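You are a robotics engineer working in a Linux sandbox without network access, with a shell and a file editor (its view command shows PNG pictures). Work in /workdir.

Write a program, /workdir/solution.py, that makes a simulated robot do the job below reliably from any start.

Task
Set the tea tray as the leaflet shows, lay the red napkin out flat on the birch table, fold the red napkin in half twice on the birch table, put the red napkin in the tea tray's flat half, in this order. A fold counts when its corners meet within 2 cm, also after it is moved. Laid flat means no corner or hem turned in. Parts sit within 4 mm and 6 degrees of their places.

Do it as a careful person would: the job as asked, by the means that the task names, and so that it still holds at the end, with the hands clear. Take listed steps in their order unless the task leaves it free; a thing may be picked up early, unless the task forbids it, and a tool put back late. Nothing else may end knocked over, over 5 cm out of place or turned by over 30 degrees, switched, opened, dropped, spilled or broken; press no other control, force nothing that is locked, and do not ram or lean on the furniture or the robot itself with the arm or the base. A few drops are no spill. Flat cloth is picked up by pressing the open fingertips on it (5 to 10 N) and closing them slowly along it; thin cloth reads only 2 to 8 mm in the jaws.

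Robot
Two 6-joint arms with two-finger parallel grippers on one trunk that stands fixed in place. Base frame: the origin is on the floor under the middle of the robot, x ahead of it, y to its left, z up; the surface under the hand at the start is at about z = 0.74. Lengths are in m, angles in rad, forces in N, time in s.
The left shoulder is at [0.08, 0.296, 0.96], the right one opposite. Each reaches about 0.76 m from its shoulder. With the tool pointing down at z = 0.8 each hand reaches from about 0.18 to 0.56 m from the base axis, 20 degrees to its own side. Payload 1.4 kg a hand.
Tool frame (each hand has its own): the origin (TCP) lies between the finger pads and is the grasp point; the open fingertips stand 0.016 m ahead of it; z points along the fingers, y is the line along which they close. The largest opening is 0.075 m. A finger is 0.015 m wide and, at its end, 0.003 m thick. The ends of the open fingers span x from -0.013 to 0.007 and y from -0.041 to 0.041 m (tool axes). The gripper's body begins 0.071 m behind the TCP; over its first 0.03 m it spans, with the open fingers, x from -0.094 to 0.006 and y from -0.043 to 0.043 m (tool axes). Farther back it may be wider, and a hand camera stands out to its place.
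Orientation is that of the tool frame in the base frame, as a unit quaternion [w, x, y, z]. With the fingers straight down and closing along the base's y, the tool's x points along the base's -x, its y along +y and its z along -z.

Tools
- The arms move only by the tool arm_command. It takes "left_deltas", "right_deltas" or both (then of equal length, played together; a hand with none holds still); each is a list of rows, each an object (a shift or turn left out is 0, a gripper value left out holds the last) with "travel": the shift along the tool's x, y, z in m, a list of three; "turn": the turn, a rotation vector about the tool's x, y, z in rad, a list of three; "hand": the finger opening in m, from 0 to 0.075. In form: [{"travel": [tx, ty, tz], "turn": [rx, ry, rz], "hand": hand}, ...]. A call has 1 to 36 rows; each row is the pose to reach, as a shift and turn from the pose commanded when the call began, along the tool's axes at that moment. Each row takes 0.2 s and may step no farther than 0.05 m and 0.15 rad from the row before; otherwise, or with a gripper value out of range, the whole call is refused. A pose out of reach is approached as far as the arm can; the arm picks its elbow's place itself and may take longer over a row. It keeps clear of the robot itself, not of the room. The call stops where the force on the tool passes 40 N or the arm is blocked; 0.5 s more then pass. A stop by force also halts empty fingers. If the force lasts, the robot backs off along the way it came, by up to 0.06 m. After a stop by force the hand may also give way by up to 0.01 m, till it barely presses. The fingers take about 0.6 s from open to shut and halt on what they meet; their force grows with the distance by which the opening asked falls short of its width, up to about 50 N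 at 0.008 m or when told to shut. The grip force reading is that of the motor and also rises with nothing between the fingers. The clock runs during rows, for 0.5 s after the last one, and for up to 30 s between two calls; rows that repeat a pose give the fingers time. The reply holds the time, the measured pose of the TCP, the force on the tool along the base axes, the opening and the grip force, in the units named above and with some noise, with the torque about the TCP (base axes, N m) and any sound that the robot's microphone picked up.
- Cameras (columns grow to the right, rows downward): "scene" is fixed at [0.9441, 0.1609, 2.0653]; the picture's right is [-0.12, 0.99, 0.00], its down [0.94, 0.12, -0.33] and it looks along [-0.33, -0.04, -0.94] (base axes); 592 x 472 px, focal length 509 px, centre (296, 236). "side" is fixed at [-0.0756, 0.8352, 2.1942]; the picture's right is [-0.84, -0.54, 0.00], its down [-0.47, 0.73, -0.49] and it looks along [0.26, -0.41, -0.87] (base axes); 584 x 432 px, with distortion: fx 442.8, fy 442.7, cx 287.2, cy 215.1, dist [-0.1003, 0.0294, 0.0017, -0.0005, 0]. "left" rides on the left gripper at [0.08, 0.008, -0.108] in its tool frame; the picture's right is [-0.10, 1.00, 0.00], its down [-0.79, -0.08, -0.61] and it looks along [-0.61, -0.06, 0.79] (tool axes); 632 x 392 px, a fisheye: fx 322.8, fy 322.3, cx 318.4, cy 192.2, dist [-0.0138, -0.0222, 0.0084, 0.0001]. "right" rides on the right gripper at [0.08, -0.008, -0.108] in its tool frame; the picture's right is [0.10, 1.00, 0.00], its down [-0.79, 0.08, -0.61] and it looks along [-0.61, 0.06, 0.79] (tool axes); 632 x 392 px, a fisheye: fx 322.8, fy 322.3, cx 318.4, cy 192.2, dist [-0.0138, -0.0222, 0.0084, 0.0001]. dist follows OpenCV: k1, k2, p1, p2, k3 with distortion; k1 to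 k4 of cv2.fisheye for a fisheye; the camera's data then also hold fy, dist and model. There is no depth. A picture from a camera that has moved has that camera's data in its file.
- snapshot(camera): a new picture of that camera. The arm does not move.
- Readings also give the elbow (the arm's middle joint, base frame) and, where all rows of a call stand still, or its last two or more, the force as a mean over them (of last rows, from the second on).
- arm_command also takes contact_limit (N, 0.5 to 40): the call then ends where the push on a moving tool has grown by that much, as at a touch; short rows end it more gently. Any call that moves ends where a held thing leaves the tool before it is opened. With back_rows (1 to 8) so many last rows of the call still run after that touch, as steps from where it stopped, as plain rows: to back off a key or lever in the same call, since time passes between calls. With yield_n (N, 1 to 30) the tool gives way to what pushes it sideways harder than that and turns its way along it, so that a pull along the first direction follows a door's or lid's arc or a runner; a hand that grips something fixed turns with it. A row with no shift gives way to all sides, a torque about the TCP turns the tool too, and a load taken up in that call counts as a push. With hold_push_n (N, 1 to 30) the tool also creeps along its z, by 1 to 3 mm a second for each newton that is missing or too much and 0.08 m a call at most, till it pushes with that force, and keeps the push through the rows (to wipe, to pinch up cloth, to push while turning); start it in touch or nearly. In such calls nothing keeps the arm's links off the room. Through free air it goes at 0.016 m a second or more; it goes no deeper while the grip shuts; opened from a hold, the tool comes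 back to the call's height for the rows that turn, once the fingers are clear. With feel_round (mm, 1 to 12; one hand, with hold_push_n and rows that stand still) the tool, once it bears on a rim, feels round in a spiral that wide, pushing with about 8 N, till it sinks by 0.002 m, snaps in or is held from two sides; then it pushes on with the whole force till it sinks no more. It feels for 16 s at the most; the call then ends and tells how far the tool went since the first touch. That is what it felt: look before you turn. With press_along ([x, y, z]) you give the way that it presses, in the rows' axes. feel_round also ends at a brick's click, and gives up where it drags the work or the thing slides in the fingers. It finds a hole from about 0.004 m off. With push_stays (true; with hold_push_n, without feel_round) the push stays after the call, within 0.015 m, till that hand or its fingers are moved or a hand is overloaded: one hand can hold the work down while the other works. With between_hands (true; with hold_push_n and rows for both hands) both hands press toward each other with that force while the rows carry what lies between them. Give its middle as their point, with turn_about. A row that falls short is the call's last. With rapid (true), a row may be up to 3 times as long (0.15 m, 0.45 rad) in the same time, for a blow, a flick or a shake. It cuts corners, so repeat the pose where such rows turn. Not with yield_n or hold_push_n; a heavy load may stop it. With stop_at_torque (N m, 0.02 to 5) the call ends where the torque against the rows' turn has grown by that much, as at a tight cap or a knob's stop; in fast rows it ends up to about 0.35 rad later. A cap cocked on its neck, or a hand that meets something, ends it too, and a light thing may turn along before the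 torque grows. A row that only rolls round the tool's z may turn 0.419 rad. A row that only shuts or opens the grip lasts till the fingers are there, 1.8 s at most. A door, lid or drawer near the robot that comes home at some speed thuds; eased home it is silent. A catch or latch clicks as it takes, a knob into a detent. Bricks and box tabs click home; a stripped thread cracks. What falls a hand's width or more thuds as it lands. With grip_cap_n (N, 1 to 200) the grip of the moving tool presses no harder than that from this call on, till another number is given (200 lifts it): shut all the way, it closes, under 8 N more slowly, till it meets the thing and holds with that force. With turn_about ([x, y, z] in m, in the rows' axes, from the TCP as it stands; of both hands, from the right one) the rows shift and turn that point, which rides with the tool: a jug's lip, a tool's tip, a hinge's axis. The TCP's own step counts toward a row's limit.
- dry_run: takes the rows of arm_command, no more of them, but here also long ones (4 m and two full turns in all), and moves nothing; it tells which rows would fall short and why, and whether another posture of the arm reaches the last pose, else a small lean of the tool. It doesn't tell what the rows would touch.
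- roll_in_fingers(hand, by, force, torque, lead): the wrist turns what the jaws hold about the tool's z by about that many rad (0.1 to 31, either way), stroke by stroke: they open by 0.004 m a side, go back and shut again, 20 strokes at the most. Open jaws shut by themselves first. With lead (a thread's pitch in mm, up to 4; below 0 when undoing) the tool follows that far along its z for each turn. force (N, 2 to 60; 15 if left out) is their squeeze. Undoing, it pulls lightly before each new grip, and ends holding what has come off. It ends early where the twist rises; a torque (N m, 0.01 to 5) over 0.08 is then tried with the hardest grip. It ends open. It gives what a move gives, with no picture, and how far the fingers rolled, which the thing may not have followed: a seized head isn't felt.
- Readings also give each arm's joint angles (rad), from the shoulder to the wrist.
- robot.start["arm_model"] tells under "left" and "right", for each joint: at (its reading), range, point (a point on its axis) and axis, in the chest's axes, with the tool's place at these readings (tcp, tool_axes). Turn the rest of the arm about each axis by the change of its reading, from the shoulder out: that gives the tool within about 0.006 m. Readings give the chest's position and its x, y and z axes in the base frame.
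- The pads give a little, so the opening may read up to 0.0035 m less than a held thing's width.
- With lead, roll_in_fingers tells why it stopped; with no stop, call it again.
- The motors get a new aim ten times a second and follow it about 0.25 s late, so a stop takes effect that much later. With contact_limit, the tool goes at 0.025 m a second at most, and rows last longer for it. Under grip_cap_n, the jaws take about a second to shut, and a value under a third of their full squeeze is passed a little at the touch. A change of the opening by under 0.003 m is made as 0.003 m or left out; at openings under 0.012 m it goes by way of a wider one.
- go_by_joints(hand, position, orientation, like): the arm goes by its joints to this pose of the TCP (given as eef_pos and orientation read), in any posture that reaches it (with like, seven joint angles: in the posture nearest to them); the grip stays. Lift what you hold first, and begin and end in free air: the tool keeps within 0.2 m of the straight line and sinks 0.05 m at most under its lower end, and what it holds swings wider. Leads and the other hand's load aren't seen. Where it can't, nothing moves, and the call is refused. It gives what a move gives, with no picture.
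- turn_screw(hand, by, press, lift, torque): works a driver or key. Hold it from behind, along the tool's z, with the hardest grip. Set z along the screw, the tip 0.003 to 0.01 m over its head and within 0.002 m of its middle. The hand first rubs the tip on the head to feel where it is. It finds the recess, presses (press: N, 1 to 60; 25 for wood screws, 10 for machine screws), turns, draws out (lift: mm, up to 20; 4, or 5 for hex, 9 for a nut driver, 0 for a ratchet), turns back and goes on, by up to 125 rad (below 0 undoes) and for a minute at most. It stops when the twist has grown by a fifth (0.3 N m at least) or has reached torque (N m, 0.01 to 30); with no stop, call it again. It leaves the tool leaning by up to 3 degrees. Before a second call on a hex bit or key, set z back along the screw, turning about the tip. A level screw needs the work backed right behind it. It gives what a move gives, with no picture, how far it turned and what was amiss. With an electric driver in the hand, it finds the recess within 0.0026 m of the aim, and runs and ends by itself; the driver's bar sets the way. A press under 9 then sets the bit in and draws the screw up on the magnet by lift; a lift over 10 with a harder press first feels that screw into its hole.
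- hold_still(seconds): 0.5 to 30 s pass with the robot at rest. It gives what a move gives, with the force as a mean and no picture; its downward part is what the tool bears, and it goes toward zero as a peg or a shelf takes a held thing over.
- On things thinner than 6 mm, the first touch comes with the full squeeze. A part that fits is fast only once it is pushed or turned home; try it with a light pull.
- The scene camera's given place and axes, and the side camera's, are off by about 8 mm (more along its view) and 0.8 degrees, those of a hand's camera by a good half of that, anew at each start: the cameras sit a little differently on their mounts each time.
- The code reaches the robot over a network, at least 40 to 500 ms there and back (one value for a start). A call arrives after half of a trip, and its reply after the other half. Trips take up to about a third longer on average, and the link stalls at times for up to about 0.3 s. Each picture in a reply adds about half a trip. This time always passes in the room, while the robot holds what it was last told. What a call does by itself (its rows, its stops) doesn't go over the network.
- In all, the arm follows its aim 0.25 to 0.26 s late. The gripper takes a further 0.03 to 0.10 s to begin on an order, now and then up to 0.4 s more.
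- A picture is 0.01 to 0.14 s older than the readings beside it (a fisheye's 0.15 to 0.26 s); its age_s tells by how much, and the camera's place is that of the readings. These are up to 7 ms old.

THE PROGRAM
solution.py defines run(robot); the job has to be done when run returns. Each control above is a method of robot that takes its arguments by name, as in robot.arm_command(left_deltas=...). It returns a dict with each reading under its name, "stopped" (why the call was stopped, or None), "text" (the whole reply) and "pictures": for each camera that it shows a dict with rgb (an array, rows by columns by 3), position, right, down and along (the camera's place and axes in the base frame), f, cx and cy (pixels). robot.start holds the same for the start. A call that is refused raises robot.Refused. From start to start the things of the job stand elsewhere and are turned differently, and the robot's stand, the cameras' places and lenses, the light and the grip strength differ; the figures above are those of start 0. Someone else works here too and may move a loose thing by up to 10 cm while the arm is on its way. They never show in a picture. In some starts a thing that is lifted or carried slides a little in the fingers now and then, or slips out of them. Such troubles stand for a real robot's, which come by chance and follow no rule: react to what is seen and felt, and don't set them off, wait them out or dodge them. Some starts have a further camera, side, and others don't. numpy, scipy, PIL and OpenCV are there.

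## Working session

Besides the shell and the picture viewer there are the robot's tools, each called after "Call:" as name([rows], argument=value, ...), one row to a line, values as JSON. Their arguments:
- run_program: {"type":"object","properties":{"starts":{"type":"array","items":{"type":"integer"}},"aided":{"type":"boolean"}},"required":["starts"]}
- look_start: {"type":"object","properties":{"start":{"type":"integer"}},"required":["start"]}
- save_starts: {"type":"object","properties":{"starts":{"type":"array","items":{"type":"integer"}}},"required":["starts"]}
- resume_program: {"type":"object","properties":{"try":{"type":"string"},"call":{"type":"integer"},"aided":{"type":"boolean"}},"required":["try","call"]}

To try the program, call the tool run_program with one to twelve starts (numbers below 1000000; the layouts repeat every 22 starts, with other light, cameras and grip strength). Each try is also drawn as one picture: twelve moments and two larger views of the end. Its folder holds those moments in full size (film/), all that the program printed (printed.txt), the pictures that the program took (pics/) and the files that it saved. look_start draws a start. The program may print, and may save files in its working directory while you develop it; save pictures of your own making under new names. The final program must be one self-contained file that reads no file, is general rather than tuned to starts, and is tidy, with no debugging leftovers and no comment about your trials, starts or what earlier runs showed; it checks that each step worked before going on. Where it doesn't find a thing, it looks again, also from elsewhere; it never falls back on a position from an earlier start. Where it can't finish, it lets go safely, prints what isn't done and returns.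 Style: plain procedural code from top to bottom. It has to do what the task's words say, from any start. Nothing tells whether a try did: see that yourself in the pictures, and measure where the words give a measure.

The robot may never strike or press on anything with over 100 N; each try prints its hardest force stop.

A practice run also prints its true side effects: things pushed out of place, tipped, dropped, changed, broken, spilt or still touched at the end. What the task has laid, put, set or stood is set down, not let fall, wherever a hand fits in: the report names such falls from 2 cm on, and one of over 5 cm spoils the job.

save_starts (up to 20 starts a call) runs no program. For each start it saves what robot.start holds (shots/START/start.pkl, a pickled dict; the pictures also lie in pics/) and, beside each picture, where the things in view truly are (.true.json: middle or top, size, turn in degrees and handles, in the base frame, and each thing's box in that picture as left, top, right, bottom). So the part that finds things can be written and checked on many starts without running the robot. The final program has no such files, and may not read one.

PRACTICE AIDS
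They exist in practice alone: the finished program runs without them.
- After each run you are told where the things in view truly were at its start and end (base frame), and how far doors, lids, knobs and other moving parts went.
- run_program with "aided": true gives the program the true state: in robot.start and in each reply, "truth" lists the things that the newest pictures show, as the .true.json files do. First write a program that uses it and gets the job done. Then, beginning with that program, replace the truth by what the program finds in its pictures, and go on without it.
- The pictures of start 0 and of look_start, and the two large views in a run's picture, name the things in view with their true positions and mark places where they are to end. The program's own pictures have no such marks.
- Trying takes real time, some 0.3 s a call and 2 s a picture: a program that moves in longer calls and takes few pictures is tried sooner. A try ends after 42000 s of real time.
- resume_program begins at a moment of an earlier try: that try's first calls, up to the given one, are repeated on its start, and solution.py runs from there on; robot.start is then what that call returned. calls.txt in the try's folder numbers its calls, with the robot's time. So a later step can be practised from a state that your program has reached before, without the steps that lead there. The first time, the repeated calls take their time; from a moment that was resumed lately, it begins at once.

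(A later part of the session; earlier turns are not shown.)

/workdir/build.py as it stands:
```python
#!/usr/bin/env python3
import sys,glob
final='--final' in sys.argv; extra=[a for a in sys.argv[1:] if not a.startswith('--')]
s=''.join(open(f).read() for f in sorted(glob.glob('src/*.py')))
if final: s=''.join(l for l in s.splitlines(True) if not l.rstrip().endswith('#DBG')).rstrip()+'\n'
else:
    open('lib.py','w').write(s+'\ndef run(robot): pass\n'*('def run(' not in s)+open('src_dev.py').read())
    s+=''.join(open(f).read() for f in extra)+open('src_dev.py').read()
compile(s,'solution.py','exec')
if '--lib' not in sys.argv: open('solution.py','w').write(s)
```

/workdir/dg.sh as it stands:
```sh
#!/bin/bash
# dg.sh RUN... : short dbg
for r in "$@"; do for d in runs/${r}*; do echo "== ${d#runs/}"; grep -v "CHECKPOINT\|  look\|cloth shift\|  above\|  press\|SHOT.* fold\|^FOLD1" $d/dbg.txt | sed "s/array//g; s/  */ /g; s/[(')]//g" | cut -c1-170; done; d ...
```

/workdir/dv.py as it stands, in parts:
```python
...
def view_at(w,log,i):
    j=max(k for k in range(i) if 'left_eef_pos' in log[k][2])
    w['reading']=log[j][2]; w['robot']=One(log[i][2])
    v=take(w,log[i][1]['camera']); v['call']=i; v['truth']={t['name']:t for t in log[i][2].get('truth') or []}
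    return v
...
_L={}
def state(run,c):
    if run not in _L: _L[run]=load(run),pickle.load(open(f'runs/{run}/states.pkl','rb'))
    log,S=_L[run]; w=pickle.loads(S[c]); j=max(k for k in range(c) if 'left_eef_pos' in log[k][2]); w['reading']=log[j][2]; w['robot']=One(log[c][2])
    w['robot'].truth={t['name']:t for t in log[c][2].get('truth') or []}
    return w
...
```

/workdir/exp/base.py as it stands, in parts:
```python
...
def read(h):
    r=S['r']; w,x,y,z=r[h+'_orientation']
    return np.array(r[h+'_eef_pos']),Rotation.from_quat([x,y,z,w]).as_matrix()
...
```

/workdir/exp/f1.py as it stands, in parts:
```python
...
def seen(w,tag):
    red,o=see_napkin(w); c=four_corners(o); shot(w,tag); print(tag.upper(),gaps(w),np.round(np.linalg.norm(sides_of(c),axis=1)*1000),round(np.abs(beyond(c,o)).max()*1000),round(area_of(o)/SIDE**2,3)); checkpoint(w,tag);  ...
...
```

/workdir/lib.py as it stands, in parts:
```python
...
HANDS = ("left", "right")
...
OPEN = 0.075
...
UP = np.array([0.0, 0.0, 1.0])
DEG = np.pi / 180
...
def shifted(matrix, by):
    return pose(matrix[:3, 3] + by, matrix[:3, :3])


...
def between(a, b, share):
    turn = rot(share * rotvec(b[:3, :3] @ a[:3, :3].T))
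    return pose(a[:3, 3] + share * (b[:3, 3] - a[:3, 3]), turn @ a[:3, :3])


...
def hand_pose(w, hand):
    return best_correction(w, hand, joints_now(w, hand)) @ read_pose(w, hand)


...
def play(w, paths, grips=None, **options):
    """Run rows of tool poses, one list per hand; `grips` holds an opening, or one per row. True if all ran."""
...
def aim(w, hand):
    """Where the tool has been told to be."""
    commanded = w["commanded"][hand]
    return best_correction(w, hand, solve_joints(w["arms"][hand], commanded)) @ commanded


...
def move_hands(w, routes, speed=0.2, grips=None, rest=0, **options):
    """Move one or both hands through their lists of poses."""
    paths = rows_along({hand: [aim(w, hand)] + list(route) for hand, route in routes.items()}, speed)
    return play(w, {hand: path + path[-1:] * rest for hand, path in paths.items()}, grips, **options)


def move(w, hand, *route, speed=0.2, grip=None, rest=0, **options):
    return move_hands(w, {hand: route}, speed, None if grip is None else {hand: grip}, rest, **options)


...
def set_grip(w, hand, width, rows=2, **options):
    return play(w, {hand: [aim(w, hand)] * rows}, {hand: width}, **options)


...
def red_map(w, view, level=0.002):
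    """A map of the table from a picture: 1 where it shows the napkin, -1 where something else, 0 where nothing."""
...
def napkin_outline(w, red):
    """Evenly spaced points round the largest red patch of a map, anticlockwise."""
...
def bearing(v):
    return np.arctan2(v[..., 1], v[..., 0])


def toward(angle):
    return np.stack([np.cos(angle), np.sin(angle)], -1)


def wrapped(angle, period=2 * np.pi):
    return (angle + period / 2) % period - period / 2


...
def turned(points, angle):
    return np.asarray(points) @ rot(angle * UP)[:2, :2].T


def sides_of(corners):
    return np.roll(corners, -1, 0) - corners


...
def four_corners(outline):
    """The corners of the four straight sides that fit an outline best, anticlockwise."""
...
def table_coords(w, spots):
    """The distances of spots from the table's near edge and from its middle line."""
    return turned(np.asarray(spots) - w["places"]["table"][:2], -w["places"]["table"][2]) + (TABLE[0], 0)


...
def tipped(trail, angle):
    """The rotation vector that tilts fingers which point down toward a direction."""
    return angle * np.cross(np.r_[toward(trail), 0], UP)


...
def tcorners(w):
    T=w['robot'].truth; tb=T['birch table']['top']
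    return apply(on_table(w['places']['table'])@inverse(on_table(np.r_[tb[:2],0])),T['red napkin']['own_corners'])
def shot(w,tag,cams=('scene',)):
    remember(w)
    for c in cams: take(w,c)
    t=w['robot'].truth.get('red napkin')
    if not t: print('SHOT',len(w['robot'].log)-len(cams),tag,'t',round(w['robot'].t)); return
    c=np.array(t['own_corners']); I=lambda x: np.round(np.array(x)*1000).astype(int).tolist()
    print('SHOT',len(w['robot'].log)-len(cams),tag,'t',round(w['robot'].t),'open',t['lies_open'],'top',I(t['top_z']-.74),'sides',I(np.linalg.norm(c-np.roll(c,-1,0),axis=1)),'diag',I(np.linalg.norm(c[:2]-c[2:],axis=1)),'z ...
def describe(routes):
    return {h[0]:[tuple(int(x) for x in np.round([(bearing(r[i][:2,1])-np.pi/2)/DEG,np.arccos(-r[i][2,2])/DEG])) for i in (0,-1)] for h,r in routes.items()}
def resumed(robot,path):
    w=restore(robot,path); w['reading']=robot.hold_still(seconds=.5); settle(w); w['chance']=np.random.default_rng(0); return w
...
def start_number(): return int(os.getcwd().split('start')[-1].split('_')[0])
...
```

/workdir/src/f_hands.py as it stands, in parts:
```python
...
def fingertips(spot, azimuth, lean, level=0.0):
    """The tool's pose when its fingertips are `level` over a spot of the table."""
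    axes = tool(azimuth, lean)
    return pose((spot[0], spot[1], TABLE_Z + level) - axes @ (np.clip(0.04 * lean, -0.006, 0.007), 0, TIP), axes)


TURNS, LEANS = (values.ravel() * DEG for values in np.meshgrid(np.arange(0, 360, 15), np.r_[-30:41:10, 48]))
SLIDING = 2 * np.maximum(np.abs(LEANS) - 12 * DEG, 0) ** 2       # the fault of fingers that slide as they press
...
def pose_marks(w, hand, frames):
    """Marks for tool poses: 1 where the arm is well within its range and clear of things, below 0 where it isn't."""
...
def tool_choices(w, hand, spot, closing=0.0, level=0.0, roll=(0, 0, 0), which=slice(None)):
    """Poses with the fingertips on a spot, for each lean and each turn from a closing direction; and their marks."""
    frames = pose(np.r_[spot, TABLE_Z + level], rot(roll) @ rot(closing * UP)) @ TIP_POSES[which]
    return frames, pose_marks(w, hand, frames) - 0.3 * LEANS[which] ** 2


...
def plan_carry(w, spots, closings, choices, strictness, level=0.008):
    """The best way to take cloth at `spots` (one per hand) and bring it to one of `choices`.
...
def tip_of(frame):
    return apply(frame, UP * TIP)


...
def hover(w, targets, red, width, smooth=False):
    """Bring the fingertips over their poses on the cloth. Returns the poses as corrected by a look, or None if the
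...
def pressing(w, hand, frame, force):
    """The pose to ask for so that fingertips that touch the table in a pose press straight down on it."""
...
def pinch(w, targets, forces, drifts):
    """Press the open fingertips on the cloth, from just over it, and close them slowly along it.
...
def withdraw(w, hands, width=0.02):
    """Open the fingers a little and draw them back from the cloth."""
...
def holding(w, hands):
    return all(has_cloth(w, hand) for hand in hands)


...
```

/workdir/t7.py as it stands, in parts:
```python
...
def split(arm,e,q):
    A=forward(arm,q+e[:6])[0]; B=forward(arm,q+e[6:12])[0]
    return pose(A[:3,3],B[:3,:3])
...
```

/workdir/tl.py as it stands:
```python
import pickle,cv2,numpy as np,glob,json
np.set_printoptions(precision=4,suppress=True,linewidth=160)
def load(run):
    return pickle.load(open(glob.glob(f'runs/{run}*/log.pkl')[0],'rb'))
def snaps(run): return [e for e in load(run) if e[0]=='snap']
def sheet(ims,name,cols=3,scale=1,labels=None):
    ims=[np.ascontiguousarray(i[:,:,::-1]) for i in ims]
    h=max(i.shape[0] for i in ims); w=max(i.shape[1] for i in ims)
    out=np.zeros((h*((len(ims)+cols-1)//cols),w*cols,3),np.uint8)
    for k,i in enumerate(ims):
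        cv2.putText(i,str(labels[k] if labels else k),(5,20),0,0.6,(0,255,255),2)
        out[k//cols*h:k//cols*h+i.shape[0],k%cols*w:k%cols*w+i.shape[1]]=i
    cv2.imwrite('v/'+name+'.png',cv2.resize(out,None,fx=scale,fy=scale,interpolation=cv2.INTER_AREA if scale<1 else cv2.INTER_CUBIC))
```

```bash
cd /workdir && cat > exp/n1.py <<'E'
STATE={207:'054_start207',208:'054_start208',198:'054_start198',218:'054_start218',201:'054_start201'}
def ends_of(o):
    c=four_corners(o); L=np.linalg.norm(sides_of(c),axis=1)
    i=min(np.argsort(L)[:2],key=lambda i:(c[i]+sides_of(c)[i]/2)[0])
    return np.roll(c,-i,0)          # near left, near right, far right, far left
def best_lean(w,hand,spot,az,leans,level=0):
    fr=np.array([fingertips(spot,az,l*DEG,level) for l in leans]); m=pose_marks(w,hand,fr)
    k=np.argmax(np.minimum(m,.3)-1e-3*np.arange(len(m))); print('  lean',hand,leans[k],round(m[k],2)); return fr[k]
def classic(w,red,o):
    B1,K1,K0,B0=ends_of(o); a=bearing(K0-K1); d=toward(a); n=toward(a+np.pi/2)
    spot=K0+.024*(n-d); D=np.r_[.009*(n-d),0]
    start=best_lean(w,'right',spot,a-np.pi/4,[0,10,20,30,35,40,45,48])
    end=best_lean(w,'right',K1+.024*(n+d),a+np.pi/4,[48,45,40,30,20],.018)
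    T=hover(w,{'right':shifted(start,-D)},red,OPEN,True)
    pinch(w,T,{'right':5},{'right':D}); shot(w,'took',['right','scene'])
    route=[]
    for s,up,out in ((.04,.035,0),(.25,.10,0),(.5,.125,0),(.75,.10,.01),(.92,.04,.02),(1.03,.012,.015),(1,0,0)):
        f=between(start,end,min(s,1)); tip=tip_of(start)+s*(tip_of(end)-tip_of(start))+np.r_[-out*n,up]
        route.append(shifted(f,tip-tip_of(f)))
    print('  marks',np.round(pose_marks(w,'right',np.array(route)),1))
    move(w,'right',*route[:3],speed=.08,rest=2); shot(w,'up',['right','scene'])
    move(w,'right',*route[3:],speed=.08,rest=2); shot(w,'down',['right','scene'])
    set_grip(w,'right',.06,3); shot(w,'open',['right','scene'])
    withdraw(w,['right'],.06); shot(w,'free',['right'])
    seen(w,'fold2')
def run(robot):
    w=resumed(robot,'/workdir/runs/%s/w_fold1.pkl'%STATE[start_number()])
    red,o=seen(w,'fold1')
    classic(w,red,o)
E
./build.py exp/f1.py exp/n1.py
```

```text
(no output)
```

Call:
resume_program(try="054_start207", call=155, aided=true)

```text
start 207: the program ran to its end; ended at 321 s after 45 calls; force stops 0; side effects: none; picture: runs/073_start207/film.png
truly, at the start (base frame, m): wooden tea tray middle [0.502, 0.376, 0.751], turned -91.0 degrees; tea cup middle [0.284, 0.558, 0.784], turned 169.0 degrees; mint tea tin middle [0.285, 0.292, 0.778], turned 147.0 degrees; sugar pot middle [0.276, 0.215, 0.77], turned 24.0 degrees; tea infuser middle [0.315, 0.46, 0.775], turned -90.0 degrees; cup lid middle [0.266, 0.382, 0.761], turned -172.0 degrees; sugar pot lid middle [0.315, 0.127, 0.757], turned -90.0 degrees; red napkin middle [0.469, -0.253, 0.758], its own corners [[0.477, -0.165, 0.764], [0.503, -0.249, 0.741], [0.531, -0.391, 0.741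], [0.34, -0.208, 0.741]], 36% lying open; birch table top [0.63, 0.17, 0.74], turned -90.0 degrees; tea tray's flat half top [0.501, 0.3, 0.745], turned -91.0 degrees; drying board middle [0.315, 0.34, 0.744], turned -90.0 degrees
truly, at the end (base frame, m): wooden tea tray middle [0.502, 0.376, 0.751], turned -91.0 degrees; tea cup middle [0.284, 0.558, 0.784], turned 169.0 degrees; mint tea tin middle [0.285, 0.292, 0.778], turned 147.0 degrees; sugar pot middle [0.276, 0.215, 0.77], turned 24.0 degrees; tea infuser middle [0.315, 0.46, 0.775], turned -90.0 degrees; cup lid middle [0.266, 0.382, 0.761], turned -172.0 degrees; sugar pot lid middle [0.315, 0.127, 0.757], turned -90.0 degrees; red napkin middle [0.313, -0.232, 0.746], its own corners [[0.244, -0.331, 0.756], [0.285, -0.316, 0.744], [0.279, -0.316, 0.741], [0.261, -0.307, 0.758]], 26% lying open; birch table top [0.63, 0.17, 0.74], turned -90.0 degrees; tea tray's flat half top [0.501, 0.3, 0.745], turned -91.0 degrees; moisture meter middle [0.25, -0.617, 0.91], turned 90.0 degrees; copper watering jug middle [0.038, -0.681, 0.962], turned -70.0 degrees; drying board middle [0.315, 0.34, 0.744], turned -90.0 degrees; seedling tray middle [0.52, -0.66, 0.934], turned 90.0 degrees; soaking bowl middle [-0.17, -0.63, 0.928], turned 90.0 degrees
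```

Call:
resume_program(try="054_start208", call=170, aided=true)

```text
start 208: the program ran to its end; ended at 371 s after 46 calls; force stops 0; side effects: none; picture: runs/074_start208/film.png
truly, at the start (base frame, m): wooden tea tray middle [0.51, 0.38, 0.751], turned -90.0 degrees; tea cup middle [0.261, 0.623, 0.781], turned 161.0 degrees; mint tea tin middle [0.265, 0.33, 0.776], turned 120.0 degrees; sugar pot middle [0.368, 0.233, 0.767], turned -83.0 degrees; tea infuser middle [0.371, 0.626, 0.772], turned -72.0 degrees; cup lid middle [0.267, 0.42, 0.761], turned 122.0 degrees; sugar pot lid middle [0.294, 0.174, 0.757], turned -114.0 degrees; red napkin middle [0.37, -0.21, 0.757], its own corners [[0.397, -0.118, 0.757], [0.402, -0.218, 0.741], [0.412, -0.364, 0.741], [0.248, -0.178, 0.741]], 37% lying open; birch table top [0.63, 0.22, 0.74], turned -90.0 degrees; tea tray's flat half top [0.51, 0.304, 0.745], turned -90.0 degrees; drying board middle [0.315, 0.39, 0.744], turned -90.0 degrees
truly, at the end (base frame, m): wooden tea tray middle [0.51, 0.38, 0.751], turned -90.0 degrees; tea cup middle [0.261, 0.623, 0.781], turned 161.0 degrees; mint tea tin middle [0.265, 0.33, 0.776], turned 120.0 degrees; sugar pot middle [0.368, 0.233, 0.767], turned -83.0 degrees; tea infuser middle [0.371, 0.626, 0.772], turned -72.0 degrees; cup lid middle [0.267, 0.42, 0.761], turned 122.0 degrees; sugar pot lid middle [0.294, 0.174, 0.757], turned -114.0 degrees; red napkin middle [0.381, -0.202, 0.749], its own corners [[0.339, -0.323, 0.772], [0.36, -0.274, 0.741], [0.353, -0.276, 0.741], [0.382, -0.289, 0.775]], 28% lying open; birch table top [0.63, 0.22, 0.74], turned -90.0 degrees; tea tray's flat half top [0.51, 0.304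, 0.745], turned -90.0 degrees; moisture meter middle [0.25, -0.567, 0.91], turned 90.0 degrees; copper watering jug middle [0.038, -0.631, 0.962], turned -70.0 degrees; drying board middle [0.315, 0.39, 0.744], turned -90.0 degrees; seedling tray middle [0.52, -0.61, 0.934], turned 90.0 degrees
```

```bash
cd /workdir && ./dg.sh 073 074; python3 t55.py 073,074 took,up,down,open,free,fold2 5 .85
```

```text
== 073_start207
 lean right 10 0.64
 lean right 48 1.0
 !! 22 296.3 [stopped in row 1 right hand: the held thing left the tool; the commanded pose is now the measured one]
 pinch {r: 0.0019, [-2.5, 0.8, -2.9]}
SHOT 27 took t 301 open 0.5 top 19 sides [290, 10, 296, 9] diag [298, 288] z [9, 7, 1, 0] w [747, 19]
 marks [1. 1. 1. 1. 1. 1. 1.]
SHOT 30 up t 305 open 0.31 top 149 sides [202, 10, 207, 8] diag [211, 197] z [145, 7, 1, 137] w [747, 19]
SHOT 33 down t 309 open 0.24 top 36 sides [53, 9, 56, 8] diag [58, 52] z [36, 8, 1, 29] w [747, 19]
SHOT 36 open t 311 open 0.26 top 37 sides [45, 7, 27, 27] diag [41, 30] z [17, 4, 1, 18] w [747, 605]
SHOT 42 free t 316 open 0.26 top 37 sides [45, 7, 26, 29] diag [41, 29] z [16, 4, 1, 18] w [747, 605]
FOLD2 10:45 20:40 21:6 30:29 31:29 32:26 [167. 182. 158. 129.] 15 0.252
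== 074_start208
 lean right 30 1.0
 lean right 48 1.0
 !! 22 340.8 [stopped in row 1 right hand: the held thing left the tool; the commanded pose is now the measured one]
 pinch {r: 0.0019, [-2.8, 3.2, -2.1]}
SHOT 28 took t 346 open 0.51 top 19 sides [296, 8, 303, 11] diag [304, 295] z [11, 2, 1, 0] w [749, 19]
 marks [1. 1. 1. 1. 1. 1. 1.]
SHOT 31 up t 350 open 0.29 top 145 sides [211, 8, 211, 11] diag [218, 205] z [141, 2, 1, 130] w [749, 15]
SHOT 34 down t 354 open 0.23 top 47 sides [48, 7, 46, 9] diag [49, 44] z [31, 1, 1, 22] w [749, 15]
SHOT 37 open t 360 open 0.26 top 61 sides [63, 7, 48, 63] diag [62, 43] z [61, 1, 1, 28] w [749, 604]
SHOT 43 free t 365 open 0.28 top 44 sides [62, 7, 47, 55] diag [58, 43] z [32, 1, 1, 35] w [749, 604]
FOLD2 10:61 20:58 21:7 30:54 31:43 32:46 [206. 192. 164. 98.] 15 0.258
```

View /workdir/v/a.png

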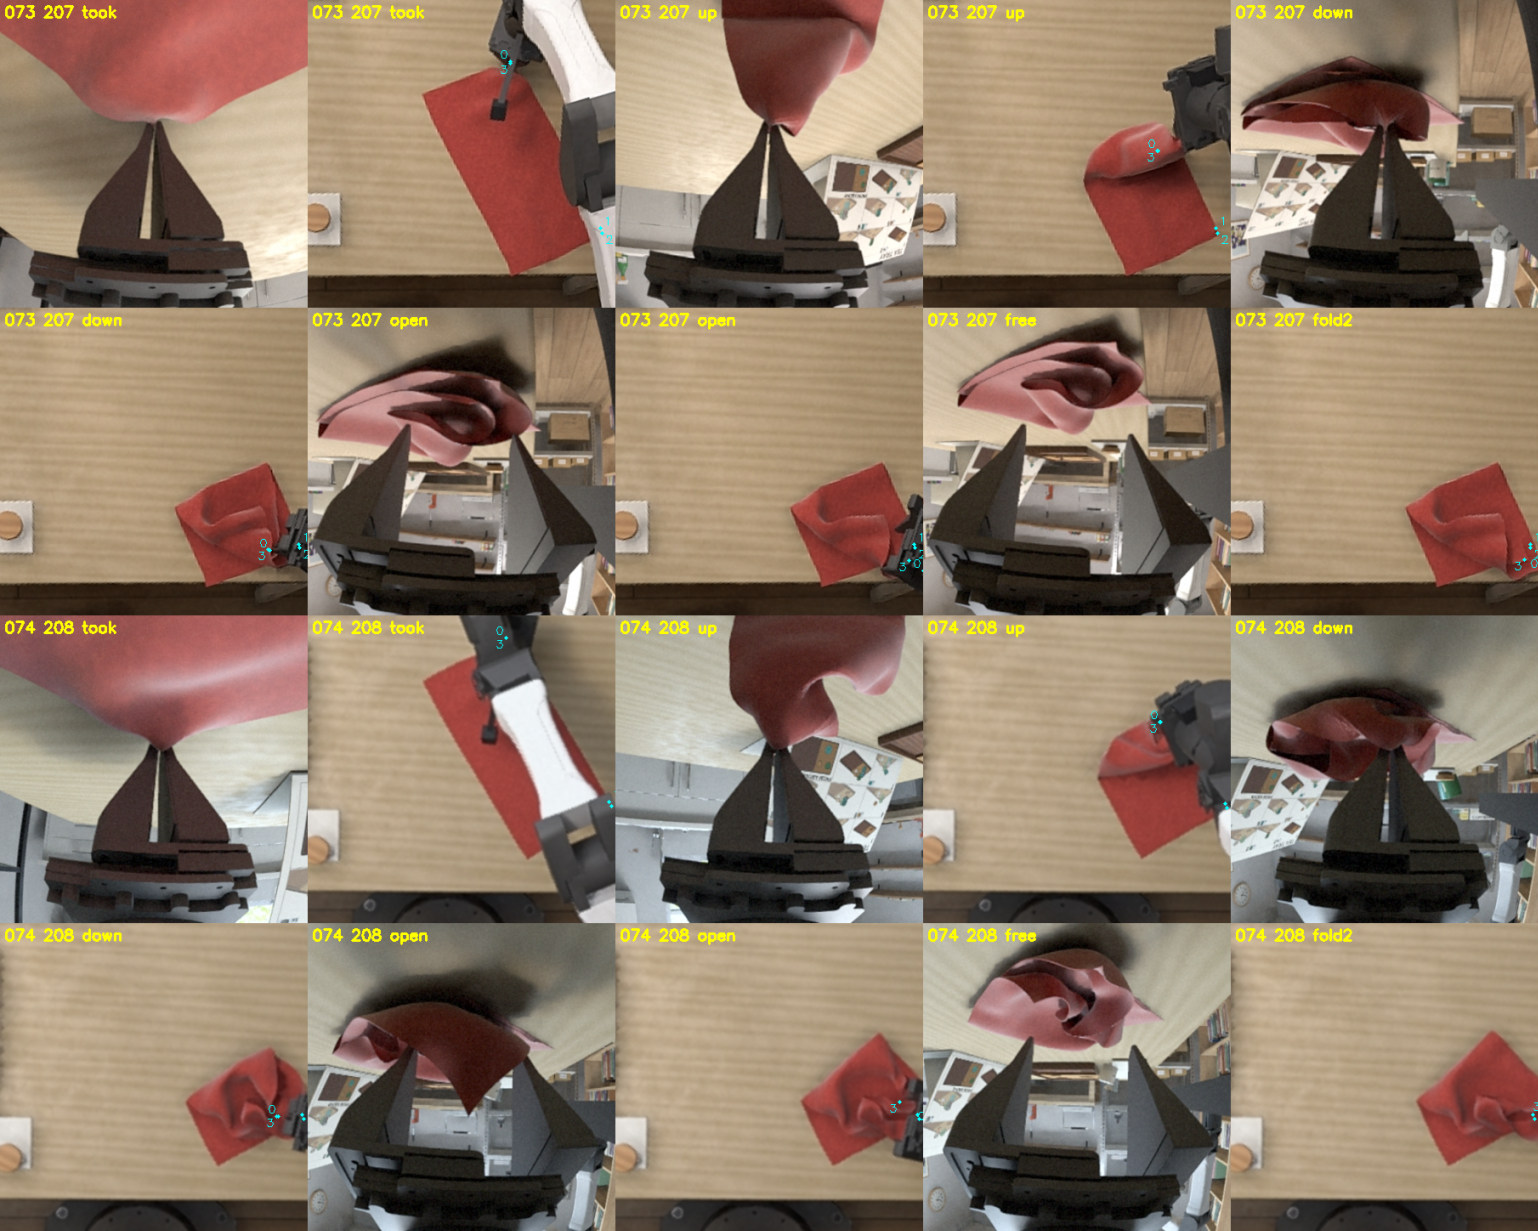

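```bash
cd /workdir
cat > exp/n2.py <<'E'
STATE={207:'054_start207',208:'054_start208',198:'054_start198',218:'054_start218',201:'054_start201'}
def ends_of(o):
    c=four_corners(o); L=np.linalg.norm(sides_of(c),axis=1)
    i=min(np.argsort(L)[:2],key=lambda i:(c[i]+sides_of(c)[i]/2)[0])
    return np.roll(c,-i,0)          # near left, near right, far right, far left
INS={'left':np.array((.054,-.011)),'right':np.array((.024,.024))}
DRIFT={'left':np.array((.024,0)),'right':np.array((.009,.009))}
M=np.array((-1,1))
def plan_c(w,o):
    B1,K1,K0,B0=ends_of(o); a=bearing(K0-K1+B0-B1)
    spots={h:p+turned(M*INS[h],a) for h,p in zip(HANDS,(B0,K0))}
    ends={h:p+turned(INS[h],a) for h,p in zip(HANDS,(B1,K1))}
    steps=[(.04,0,.03),(.27,0,.075),(.5,0,.095),(.75,0,.065),(.9,0,.035),(1,0,0)]
    choices=[(t,ends,{'left':a,'right':a+3*np.pi/4},0,toward(a),tipped(a,t),steps) for t in np.array([0,15,30,45])*DEG]
    return plan_carry(w,spots,{'left':a,'right':a+np.pi/4},choices,(8,8,3),.018),a,dict(zip(HANDS,(B1,K1)))
def classic(w,red,o):
    (mark,routes),a,aims=plan_c(w,o); print('  fold',round(mark,2),routes and describe(routes))
    D={h:np.r_[turned(M*DRIFT[h],a),0] for h in HANDS}
    T=hover(w,{h:shifted(r[0],-D[h]) for h,r in routes.items()},red,OPEN,True)
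    set_grip(w,'left',.048)
    pinch(w,T,{'left':9,'right':5},D)
    def at(): print('  at',np.round(turned(tcorners(w)[:,:2]-aims['right'],-a)*1000).astype(int).tolist())
    shot(w,'took',HANDS); at()
    if not holding(w,HANDS): print('NOT TAKEN'); return
    move_hands(w,{h:r[1:5] for h,r in routes.items()},.08,rest=2); shot(w,'up',HANDS); at()
    move_hands(w,{h:r[5:] for h,r in routes.items()},.06,rest=2); shot(w,'down',HANDS); at()
    play(w,{h:[aim(w,h)]*3 for h in HANDS},{h:.06 for h in HANDS}); shot(w,'open',HANDS); at()
    withdraw(w,HANDS,.06); shot(w,'free',HANDS); at()
    seen(w,'fold2')
def run(robot):
    w=resumed(robot,'/workdir/runs/%s/w_fold1.pkl'%STATE[start_number()])
    red,o=seen(w,'fold1')
    classic(w,red,o)
E
./build.py exp/f1.py exp/n2.py
cat > t60.py <<'E'
from dv import *
import dv,time
exec(open('exp/n2.py').read().split('def run(')[0])
for run,c in [('054_start198',145),('054_start201',146),('054_start207',155),('054_start208',170),('054_start218',186),('049_start176',449),('049_start179',458),('049_start182',499),('049_start185',679)]:
    w=state(run,c); v=view_at(w,dv._L[run][0],c); red=red_map(w,v); o=napkin_outline(w,red); t=time.time()
    (m,r),a,_=plan_c(w,o); print(run,np.round(w['places']['table'][:2],2),round(a/DEG),np.round(table_coords(w,ends_of(o)),2).tolist(),round(m,2),r and describe(r),round(time.time()-t,1)); dv._L.clear()
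E
python3 t60.py
```

```text
054_start198 [0.63 0.17] 35 [[0.07, -0.26], [0.16, -0.39], [0.42, -0.21], [0.32, -0.09]] -inf None 0.0
054_start201 [0.63 0.11] 16 [[0.01, -0.26], [0.05, -0.41], [0.35, -0.32], [0.31, -0.17]] 0.6 {'l': [(-74, 40), (-74, 42)], 'r': [(-14, 10), (76, 39)]} 0.0
054_start207 [0.64 0.17] 27 [[-0.01, -0.34], [0.05, -0.48], [0.34, -0.34], [0.27, -0.2]] 0.48 {'l': [(-63, 40), (-79, 38)], 'r': [(-3, 20), (86, 39)]} 0.1
054_start208 [0.64 0.21] 31 [[0.05, -0.37], [0.13, -0.5], [0.4, -0.33], [0.32, -0.2]] 0.53 {'l': [(-59, 40), (-76, 42)], 'r': [(1, 30), (88, 51)]} 0.1
054_start218 [0.67 0.12] 42 [[-0.02, -0.27], [0.07, -0.38], [0.31, -0.18], [0.2, -0.06]] 0.17 {'l': [(-48, 30), (-64, 38)], 'r': [(12, 20), (-259, 39)]} 0.1
049_start176 [0.63 0.16] 39 [[0.08, -0.28], [0.17, -0.4], [0.42, -0.2], [0.32, -0.09]] -inf None 0.0
049_start179 [0.64 0.12] 15 [[0.01, -0.26], [0.04, -0.4], [0.35, -0.32], [0.31, -0.17]] 0.59 {'l': [(-75, 40), (-75, 42)], 'r': [(-15, 10), (74, 39)]} 0.0
049_start182 [0.73 0.17] 29 [[-0.01, -0.26], [0.07, -0.4], [0.35, -0.24], [0.27, -0.11]] -inf None 0.0
049_start185 [0.64 0.17] 32 [[0.02, -0.38], [0.09, -0.51], [0.36, -0.35], [0.28, -0.21]] 0.58 {'l': [(-58, 40), (-58, 42)], 'r': [(2, 20), (-269, 39)]} 0.1
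```

Call:
resume_program(try="054_start207", call=155, aided=true)

```text
start 207: the program ran to its end; ended at 329 s after 50 calls; force stops 0; side effects: none; picture: runs/075_start207/film.png
truly, at the start (base frame, m): wooden tea tray middle [0.502, 0.376, 0.751], turned -91.0 degrees; tea cup middle [0.284, 0.558, 0.784], turned 169.0 degrees; mint tea tin middle [0.285, 0.292, 0.778], turned 147.0 degrees; sugar pot middle [0.276, 0.215, 0.77], turned 24.0 degrees; tea infuser middle [0.315, 0.46, 0.775], turned -90.0 degrees; cup lid middle [0.266, 0.382, 0.761], turned -172.0 degrees; sugar pot lid middle [0.315, 0.127, 0.757], turned -90.0 degrees; red napkin middle [0.469, -0.253, 0.758], its own corners [[0.477, -0.165, 0.764], [0.503, -0.249, 0.741], [0.531, -0.391, 0.741], [0.34, -0.208, 0.741]], 36% lying open; birch table top [0.63, 0.17, 0.74], turned -90.0 degrees; tea tray's flat half top [0.501, 0.3, 0.745], turned -91.0 degrees; drying board middle [0.315, 0.34, 0.744], turned -90.0 degrees
truly, at the end (base frame, m): wooden tea tray middle [0.502, 0.376, 0.751], turned -91.0 degrees; tea cup middle [0.284, 0.558, 0.784], turned 169.0 degrees; mint tea tin middle [0.285, 0.292, 0.778], turned 147.0 degrees; sugar pot middle [0.276, 0.215, 0.77], turned 24.0 degrees; tea infuser middle [0.315, 0.46, 0.775], turned -90.0 degrees; cup lid middle [0.266, 0.382, 0.761], turned -172.0 degrees; sugar pot lid middle [0.315, 0.127, 0.757], turned -90.0 degrees; red napkin middle [0.294, -0.226, 0.746], its own corners [[0.27, -0.287, 0.783], [0.29, -0.305, 0.741], [0.283, -0.306, 0.741], [0.274, -0.285, 0.779]], 24% lying open; birch table top [0.63, 0.17, 0.74], turned -90.0 degrees; tea tray's flat half top [0.501, 0.3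, 0.745], turned -91.0 degrees; moisture meter middle [0.25, -0.617, 0.91], turned 90.0 degrees; copper watering jug middle [0.038, -0.681, 0.962], turned -70.0 degrees; drying board middle [0.315, 0.34, 0.744], turned -90.0 degrees; seedling tray middle [0.52, -0.66, 0.934], turned 90.0 degrees; soaking bowl middle [-0.17, -0.63, 0.928], turned 90.0 degrees
```

Call:
resume_program(try="054_start208", call=170, aided=true)

```text
start 208: the program ran to its end; ended at 374 s after 50 calls; force stops 0; side effects: none; picture: runs/076_start208/film.png
truly, at the start (base frame, m): wooden tea tray middle [0.51, 0.38, 0.751], turned -90.0 degrees; tea cup middle [0.261, 0.623, 0.781], turned 161.0 degrees; mint tea tin middle [0.265, 0.33, 0.776], turned 120.0 degrees; sugar pot middle [0.368, 0.233, 0.767], turned -83.0 degrees; tea infuser middle [0.371, 0.626, 0.772], turned -72.0 degrees; cup lid middle [0.267, 0.42, 0.761], turned 122.0 degrees; sugar pot lid middle [0.294, 0.174, 0.757], turned -114.0 degrees; red napkin middle [0.37, -0.21, 0.757], its own corners [[0.397, -0.118, 0.757], [0.402, -0.218, 0.741], [0.412, -0.364, 0.741], [0.248, -0.178, 0.741]], 37% lying open; birch table top [0.63, 0.22, 0.74], turned -90.0 degrees; tea tray's flat half top [0.51, 0.304, 0.745], turned -90.0 degrees; drying board middle [0.315, 0.39, 0.744], turned -90.0 degrees
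truly, at the end (base frame, m): wooden tea tray middle [0.51, 0.38, 0.751], turned -90.0 degrees; tea cup middle [0.261, 0.623, 0.781], turned 161.0 degrees; mint tea tin middle [0.265, 0.33, 0.776], turned 120.0 degrees; sugar pot middle [0.368, 0.233, 0.767], turned -83.0 degrees; tea infuser middle [0.371, 0.626, 0.772], turned -72.0 degrees; cup lid middle [0.267, 0.42, 0.761], turned 122.0 degrees; sugar pot lid middle [0.294, 0.174, 0.757], turned -114.0 degrees; red napkin middle [0.371, -0.178, 0.748], its own corners [[0.287, -0.272, 0.741], [0.362, -0.268, 0.742], [0.355, -0.271, 0.741], [0.328, -0.226, 0.748]], 28% lying open; birch table top [0.63, 0.22, 0.74], turned -90.0 degrees; tea tray's flat half top [0.51, 0.304, 0.745], turned -90.0 degrees; moisture meter middle [0.25, -0.567, 0.91], turned 90.0 degrees; copper watering jug middle [0.038, -0.631, 0.962], turned -70.0 degrees; drying board middle [0.315, 0.39, 0.744], turned -90.0 degrees; seedling tray middle [0.52, -0.61, 0.934], turned 90.0 degrees; soaking bowl middle [-0.17, -0.58, 0.928], turned 90.0 degrees; seed jar lid middle [-0.09, -0.75, 0.984], turned 90.0 degrees
```

```bash
cd /workdir && ./dg.sh 075 076; python3 t55.py 075,076 up,down,open,free,fold2 5 .85
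```

```text
== 075_start207
 fold 0.48 {l: [-63, 40, -79, 38], r: [-3, 20, 86, 39]}
 pinch {l: 0.0015, [ -8.1, -15.7, 3. ], r: 0.0031, [-1.6, 9.9, -1. ]}
SHOT 31 took t 309 open 0.46 top 24 sides [299, 11, 301, 9] diag [308, 292] z [5, 7, 1, 1] w [15, 31]
 at [[313, 12], [14, 4], [5, 7], [306, 16]]
SHOT 34 up t 313 open 0.2 top 96 sides [118, 10, 116, 12] diag [127, 106] z [79, 7, 1, 71] w [15, 28]
 at [[99, 43], [13, 5], [5, 7], [92, 37]]
SHOT 37 down t 316 open 0.22 top 34 sides [59, 6, 48, 11] diag [58, 49] z [25, 2, 1, 16] w [15, 28]
 at [[21, 57], [10, 4], [5, 7], [18, 51]]
SHOT 40 open t 318 open 0.24 top 42 sides [50, 7, 45, 4] diag [48, 47] z [42, 1, 1, 39] w [601, 601]
 at [[0, 29], [11, 3], [4, 5], [4, 29]]
SHOT 46 free t 323 open 0.24 top 43 sides [50, 7, 44, 6] diag [48, 46] z [43, 1, 1, 39] w [601, 601]
 at [[1, 28], [11, 3], [4, 5], [5, 28]]
FOLD2 10:49 20:47 21:7 30:5 31:45 32:44 [158. 164. 158. 126.] 11 0.23
== 076_start208
 fold 0.54 {l: [-59, 40, -76, 42], r: [1, 30, 88, 51]}
 !! 25 346.9 [stopped in row 1 right hand: the held thing left the tool; the commanded pose is now the measured one]
 pinch {l: 0.0019, [ -9.2, -15.3, -3.1], r: 0.0015, [-2.7, 4.4, -1.2]}
SHOT 31 took t 352 open 0.47 top 25 sides [278, 10, 303, 18] diag [287, 294] z [7, 2, 1, 0] w [19, 15]
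 at [[292, 21], [14, 11], [5, 13], [307, 14]]
SHOT 34 up t 357 open 0.27 top 101 sides [111, 8, 127, 18] diag [116, 122] z [82, 2, 1, 79] w [19, 15]
 at [[77, 41], [8, 8], [0, 11], [92, 50]]
SHOT 37 down t 360 open 0.23 top 47 sides [48, 9, 63, 18] diag [48, 62] z [28, 2, 1, 28] w [19, 15]
 at [[9, 48], [6, 8], [-2, 10], [19, 63]]
SHOT 40 open t 362 open 0.25 top 43 sides [47, 7, 42, 41] diag [41, 44] z [21, 2, 1, 14] w [604, 597]
 at [[-34, 27], [6, 9], [-1, 11], [-1, 51]]
SHOT 46 free t 367 open 0.28 top 45 sides [75, 8, 53, 62] diag [68, 54] z [1, 2, 1, 8] w [604, 597]
 at [[-60, 45], [6, 9], [-2, 10], [-1, 62]]
FOLD2 10:75 20:68 21:7 30:62 31:54 32:52 [172. 225. 161. 104.] 16 0.256
```

View /workdir/v/a.png

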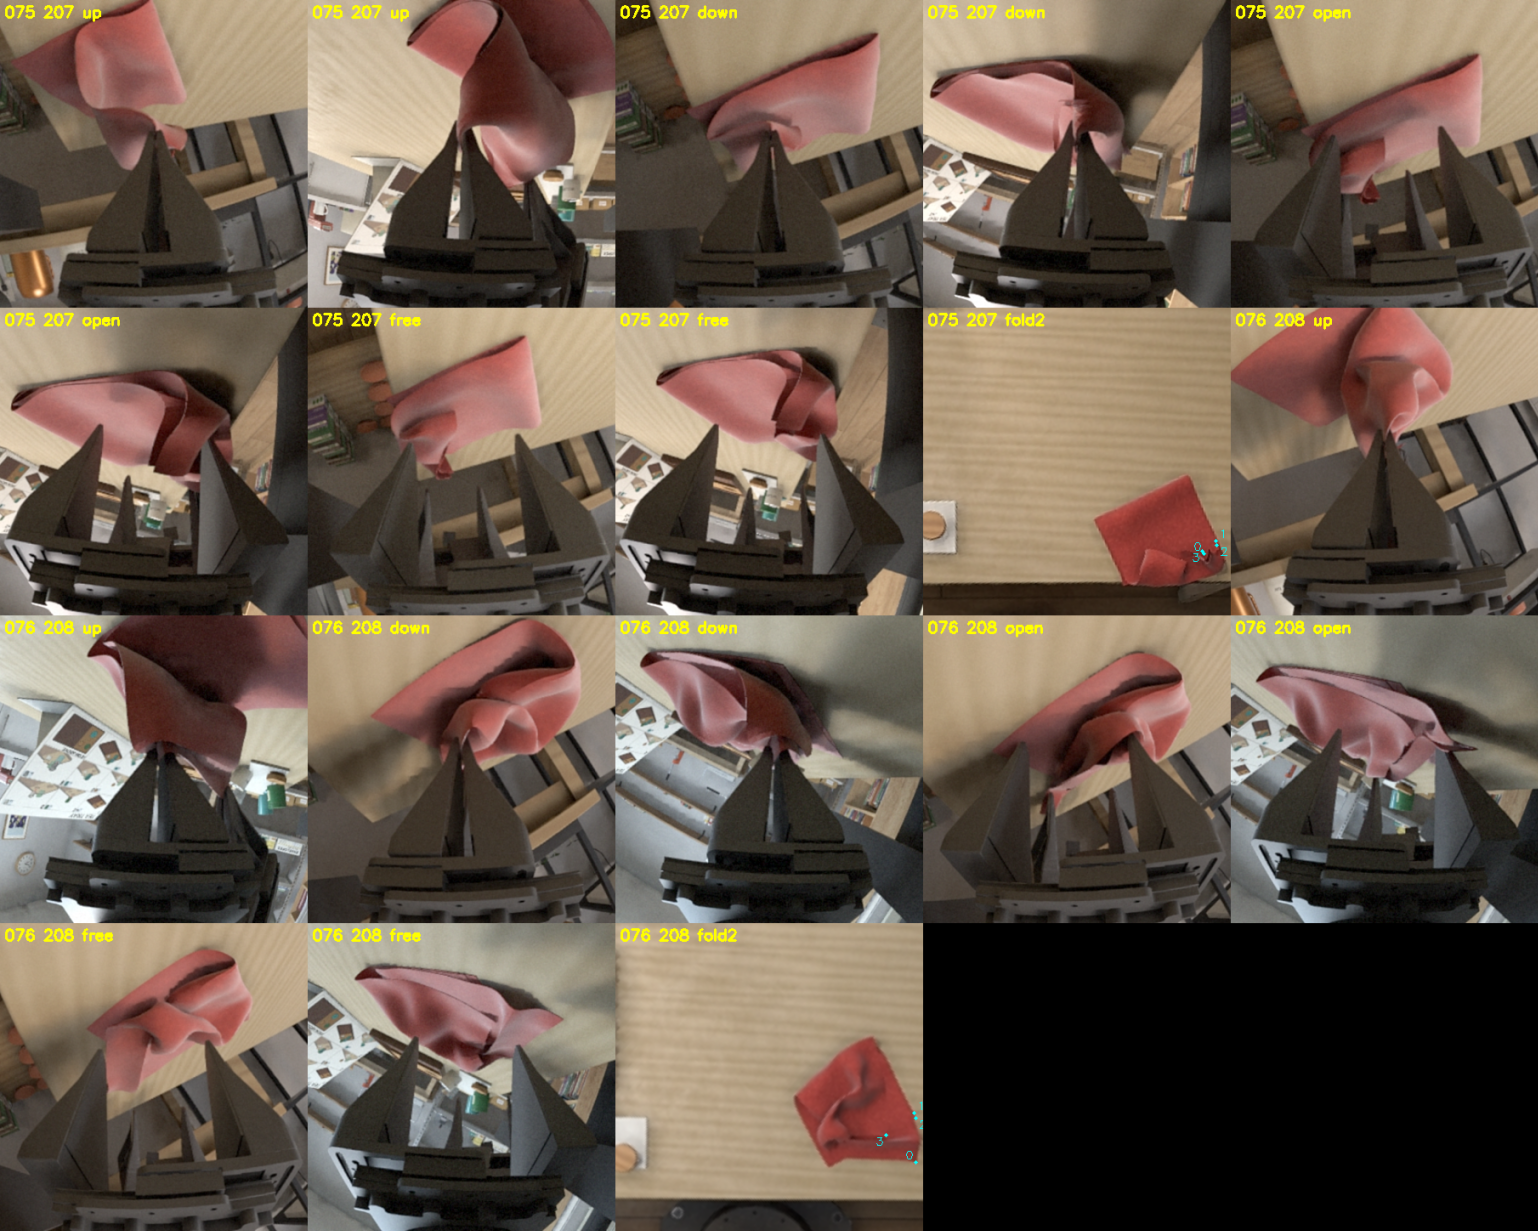

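```bash
cd /workdir
cat > exp/n3.py <<'E'
STATE={207:'054_start207',208:'054_start208',198:'054_start198',218:'054_start218',201:'054_start201'}
def ends_of(o):
    c=four_corners(o); L=np.linalg.norm(sides_of(c),axis=1)
    i=min(np.argsort(L)[:2],key=lambda i:(c[i]+sides_of(c)[i]/2)[0])
    return np.roll(c,-i,0)          # near left, near right, far right, far left
def run(robot):
    w=resumed(robot,'/workdir/runs/%s/w_fold1.pkl'%STATE[start_number()])
    red,o=seen(w,'fold1')
    B1,K1,K0,B0=ends_of(o); a=bearing(K0-K1+B0-B1)
    def at(): print('  at',np.round(turned(tcorners(w)[:,:2]-K1,-a)*1000).astype(int).tolist())
    at()
    spots=[B1+s*(B0-B1)-.009*toward(a+np.pi/2) for s in (.5,.3,.7,.12,.88)]
    for k,p in enumerate(spots):
        fr,m=tool_choices(w,'right',p,a); f=fr[np.argmax(np.minimum(m,.5)-8*wrapped(TURNS,np.pi)**2-SLIDING)]
        if k==0:
            f=hover(w,{'right':f},red,.03,True)['right']; move(w,'right',shifted(f,.04*UP),speed=.05,rest=2); shot(w,'before',['right'])
        move(w,'right',shifted(f,.035*UP),speed=.1); move(w,'right',shifted(f,.012*UP),speed=.05)
        move(w,'right',pressing(w,'right',f,12),speed=.03,rest=5); print('  z',np.round((tip_of(hand_pose(w,'right'))-tip_of(f))*1000,1),w['reading']['right_ft_force'])
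        move(w,'right',shifted(f,.04*UP),speed=.05,rest=2); shot(w,'after',['right']); at()
    seen(w,'fold2'); at()
E
./build.py exp/f1.py exp/n3.py
```

```text
(no output)
```

Call:
resume_program(try="054_start207", call=155, aided=true)

```text
start 207: the program ran to its end; ended at 337 s after 45 calls; force stops 0; side effects: none; picture: runs/077_start207/film.png
truly, at the start (base frame, m): wooden tea tray middle [0.502, 0.376, 0.751], turned -91.0 degrees; tea cup middle [0.284, 0.558, 0.784], turned 169.0 degrees; mint tea tin middle [0.285, 0.292, 0.778], turned 147.0 degrees; sugar pot middle [0.276, 0.215, 0.77], turned 24.0 degrees; tea infuser middle [0.315, 0.46, 0.775], turned -90.0 degrees; cup lid middle [0.266, 0.382, 0.761], turned -172.0 degrees; sugar pot lid middle [0.315, 0.127, 0.757], turned -90.0 degrees; red napkin middle [0.469, -0.253, 0.758], its own corners [[0.477, -0.165, 0.764], [0.503, -0.249, 0.741], [0.531, -0.391, 0.741], [0.34, -0.208, 0.741]], 36% lying open; birch table top [0.63, 0.17, 0.74], turned -90.0 degrees; tea tray's flat half top [0.501, 0.3, 0.745], turned -91.0 degrees; drying board middle [0.315, 0.34, 0.744], turned -90.0 degrees
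truly, at the end (base frame, m): wooden tea tray middle [0.502, 0.376, 0.751], turned -91.0 degrees; tea cup middle [0.284, 0.558, 0.784], turned 169.0 degrees; mint tea tin middle [0.285, 0.292, 0.778], turned 147.0 degrees; sugar pot middle [0.276, 0.215, 0.77], turned 24.0 degrees; tea infuser middle [0.315, 0.46, 0.775], turned -90.0 degrees; cup lid middle [0.266, 0.382, 0.761], turned -172.0 degrees; sugar pot lid middle [0.315, 0.127, 0.757], turned -90.0 degrees; red napkin middle [0.395, -0.175, 0.741], its own corners [[0.569, -0.17, 0.742], [0.29, -0.305, 0.747], [0.283, -0.308, 0.741], [0.566, -0.171, 0.741]], 52% lying open; birch table top [0.63, 0.17, 0.74], turned -90.0 degrees; tea tray's flat half top [0.501, 0.3, 0.745], turned -91.0 degrees; moisture meter middle [0.25, -0.617, 0.91], turned 90.0 degrees; copper watering jug middle [0.038, -0.681, 0.962], turned -70.0 degrees; drying board middle [0.315, 0.34, 0.744], turned -90.0 degrees; seedling tray middle [0.52, -0.66, 0.934], turned 90.0 degrees; soaking bowl middle [-0.17, -0.63, 0.928], turned 90.0 degrees
```

```bash
cd /workdir && ./dg.sh 077; grep FOLD1 runs/077*/dbg.txt; python3 t55.py 077 fold1,before,after,fold2 4 1
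```

```text
== 077_start207
 at [[321, -1], [11, 4], [3, 3], [318, 0]]
SHOT 17 before t 291 open 0.52 top 14 sides [310, 11, 314, 3] diag [318, 306] z [2, 8, 1, 1] w [747, 304]
 z [-3.1 -3. -1.1] [-5.2, 1.2, 17.9]
SHOT 22 after t 298 open 0.52 top 14 sides [310, 11, 314, 3] diag [318, 306] z [2, 8, 1, 1] w [747, 304]
 at [[321, -1], [11, 4], [3, 3], [318, 0]]
 z [-2. -4.8 0.2] [-3.4, 4.4, 20.9]
SHOT 27 after t 306 open 0.52 top 11 sides [310, 10, 314, 3] diag [318, 307] z [2, 8, 1, 1] w [747, 304]
 at [[321, -1], [11, 3], [3, 3], [318, 0]]
 z [-5.6 -2. -3. ] [-4.9, -2.3, 12.7]
SHOT 32 after t 315 open 0.52 top 11 sides [310, 10, 314, 3] diag [318, 307] z [2, 8, 1, 1] w [747, 304]
 at [[321, -1], [11, 3], [3, 3], [318, 0]]
 z [-1.9 -6.9 -0.2] [-0.2, -6.0, 25.6]
SHOT 37 after t 328 open 0.52 top 9 sides [310, 10, 314, 3] diag [318, 307] z [2, 7, 1, 1] w [747, 304]
 at [[321, -1], [11, 3], [3, 3], [318, 0]]
 !! 38 330.3 [right hand out of reach, approached as far as the arm can: row 8 row 8: joint 6 at its end 1 is at the shoulder; short by 0.008 m and 0.122 rad]
 !! 39 331.3 [right hand out of reach, approached as far as the arm can: row 2 row 2: joint 6 at its end 1 is at the shoulder; short by 0.006 m and 0.07 rad]
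 !! 40 332.3 [right hand out of reach, approached as far as the arm can: row 2 row 2: joint 6 at its end 1 is at the shoulder; short by 0.003 m and 0.035 rad]
 z [-164.9 -88.1 38.8] [-4.8, -0.8, 1.9]
 !! 41 333.3 [right hand out of reach, approached as far as the arm can: row 2 row 2: joint 6 at its end 1 is at the shoulder; short by 0.005 m and 0.07 rad]
SHOT 42 after t 333 open 0.52 top 9 sides [310, 10, 314, 3] diag [318, 307] z [2, 7, 1, 1] w [747, 304]
 at [[321, -1], [11, 3], [3, 3], [318, 0]]
FOLD2 10:309 20:317 21:9 30:3 31:306 32:314 [150. 319. 159. 310.] 9 0.506
 at [[321, -1], [11, 3], [3, 3], [318, 0]]
FOLD1 10:309 20:317 21:10 30:3 31:306 32:314 [149. 319. 160. 309.] 5 0.503
```

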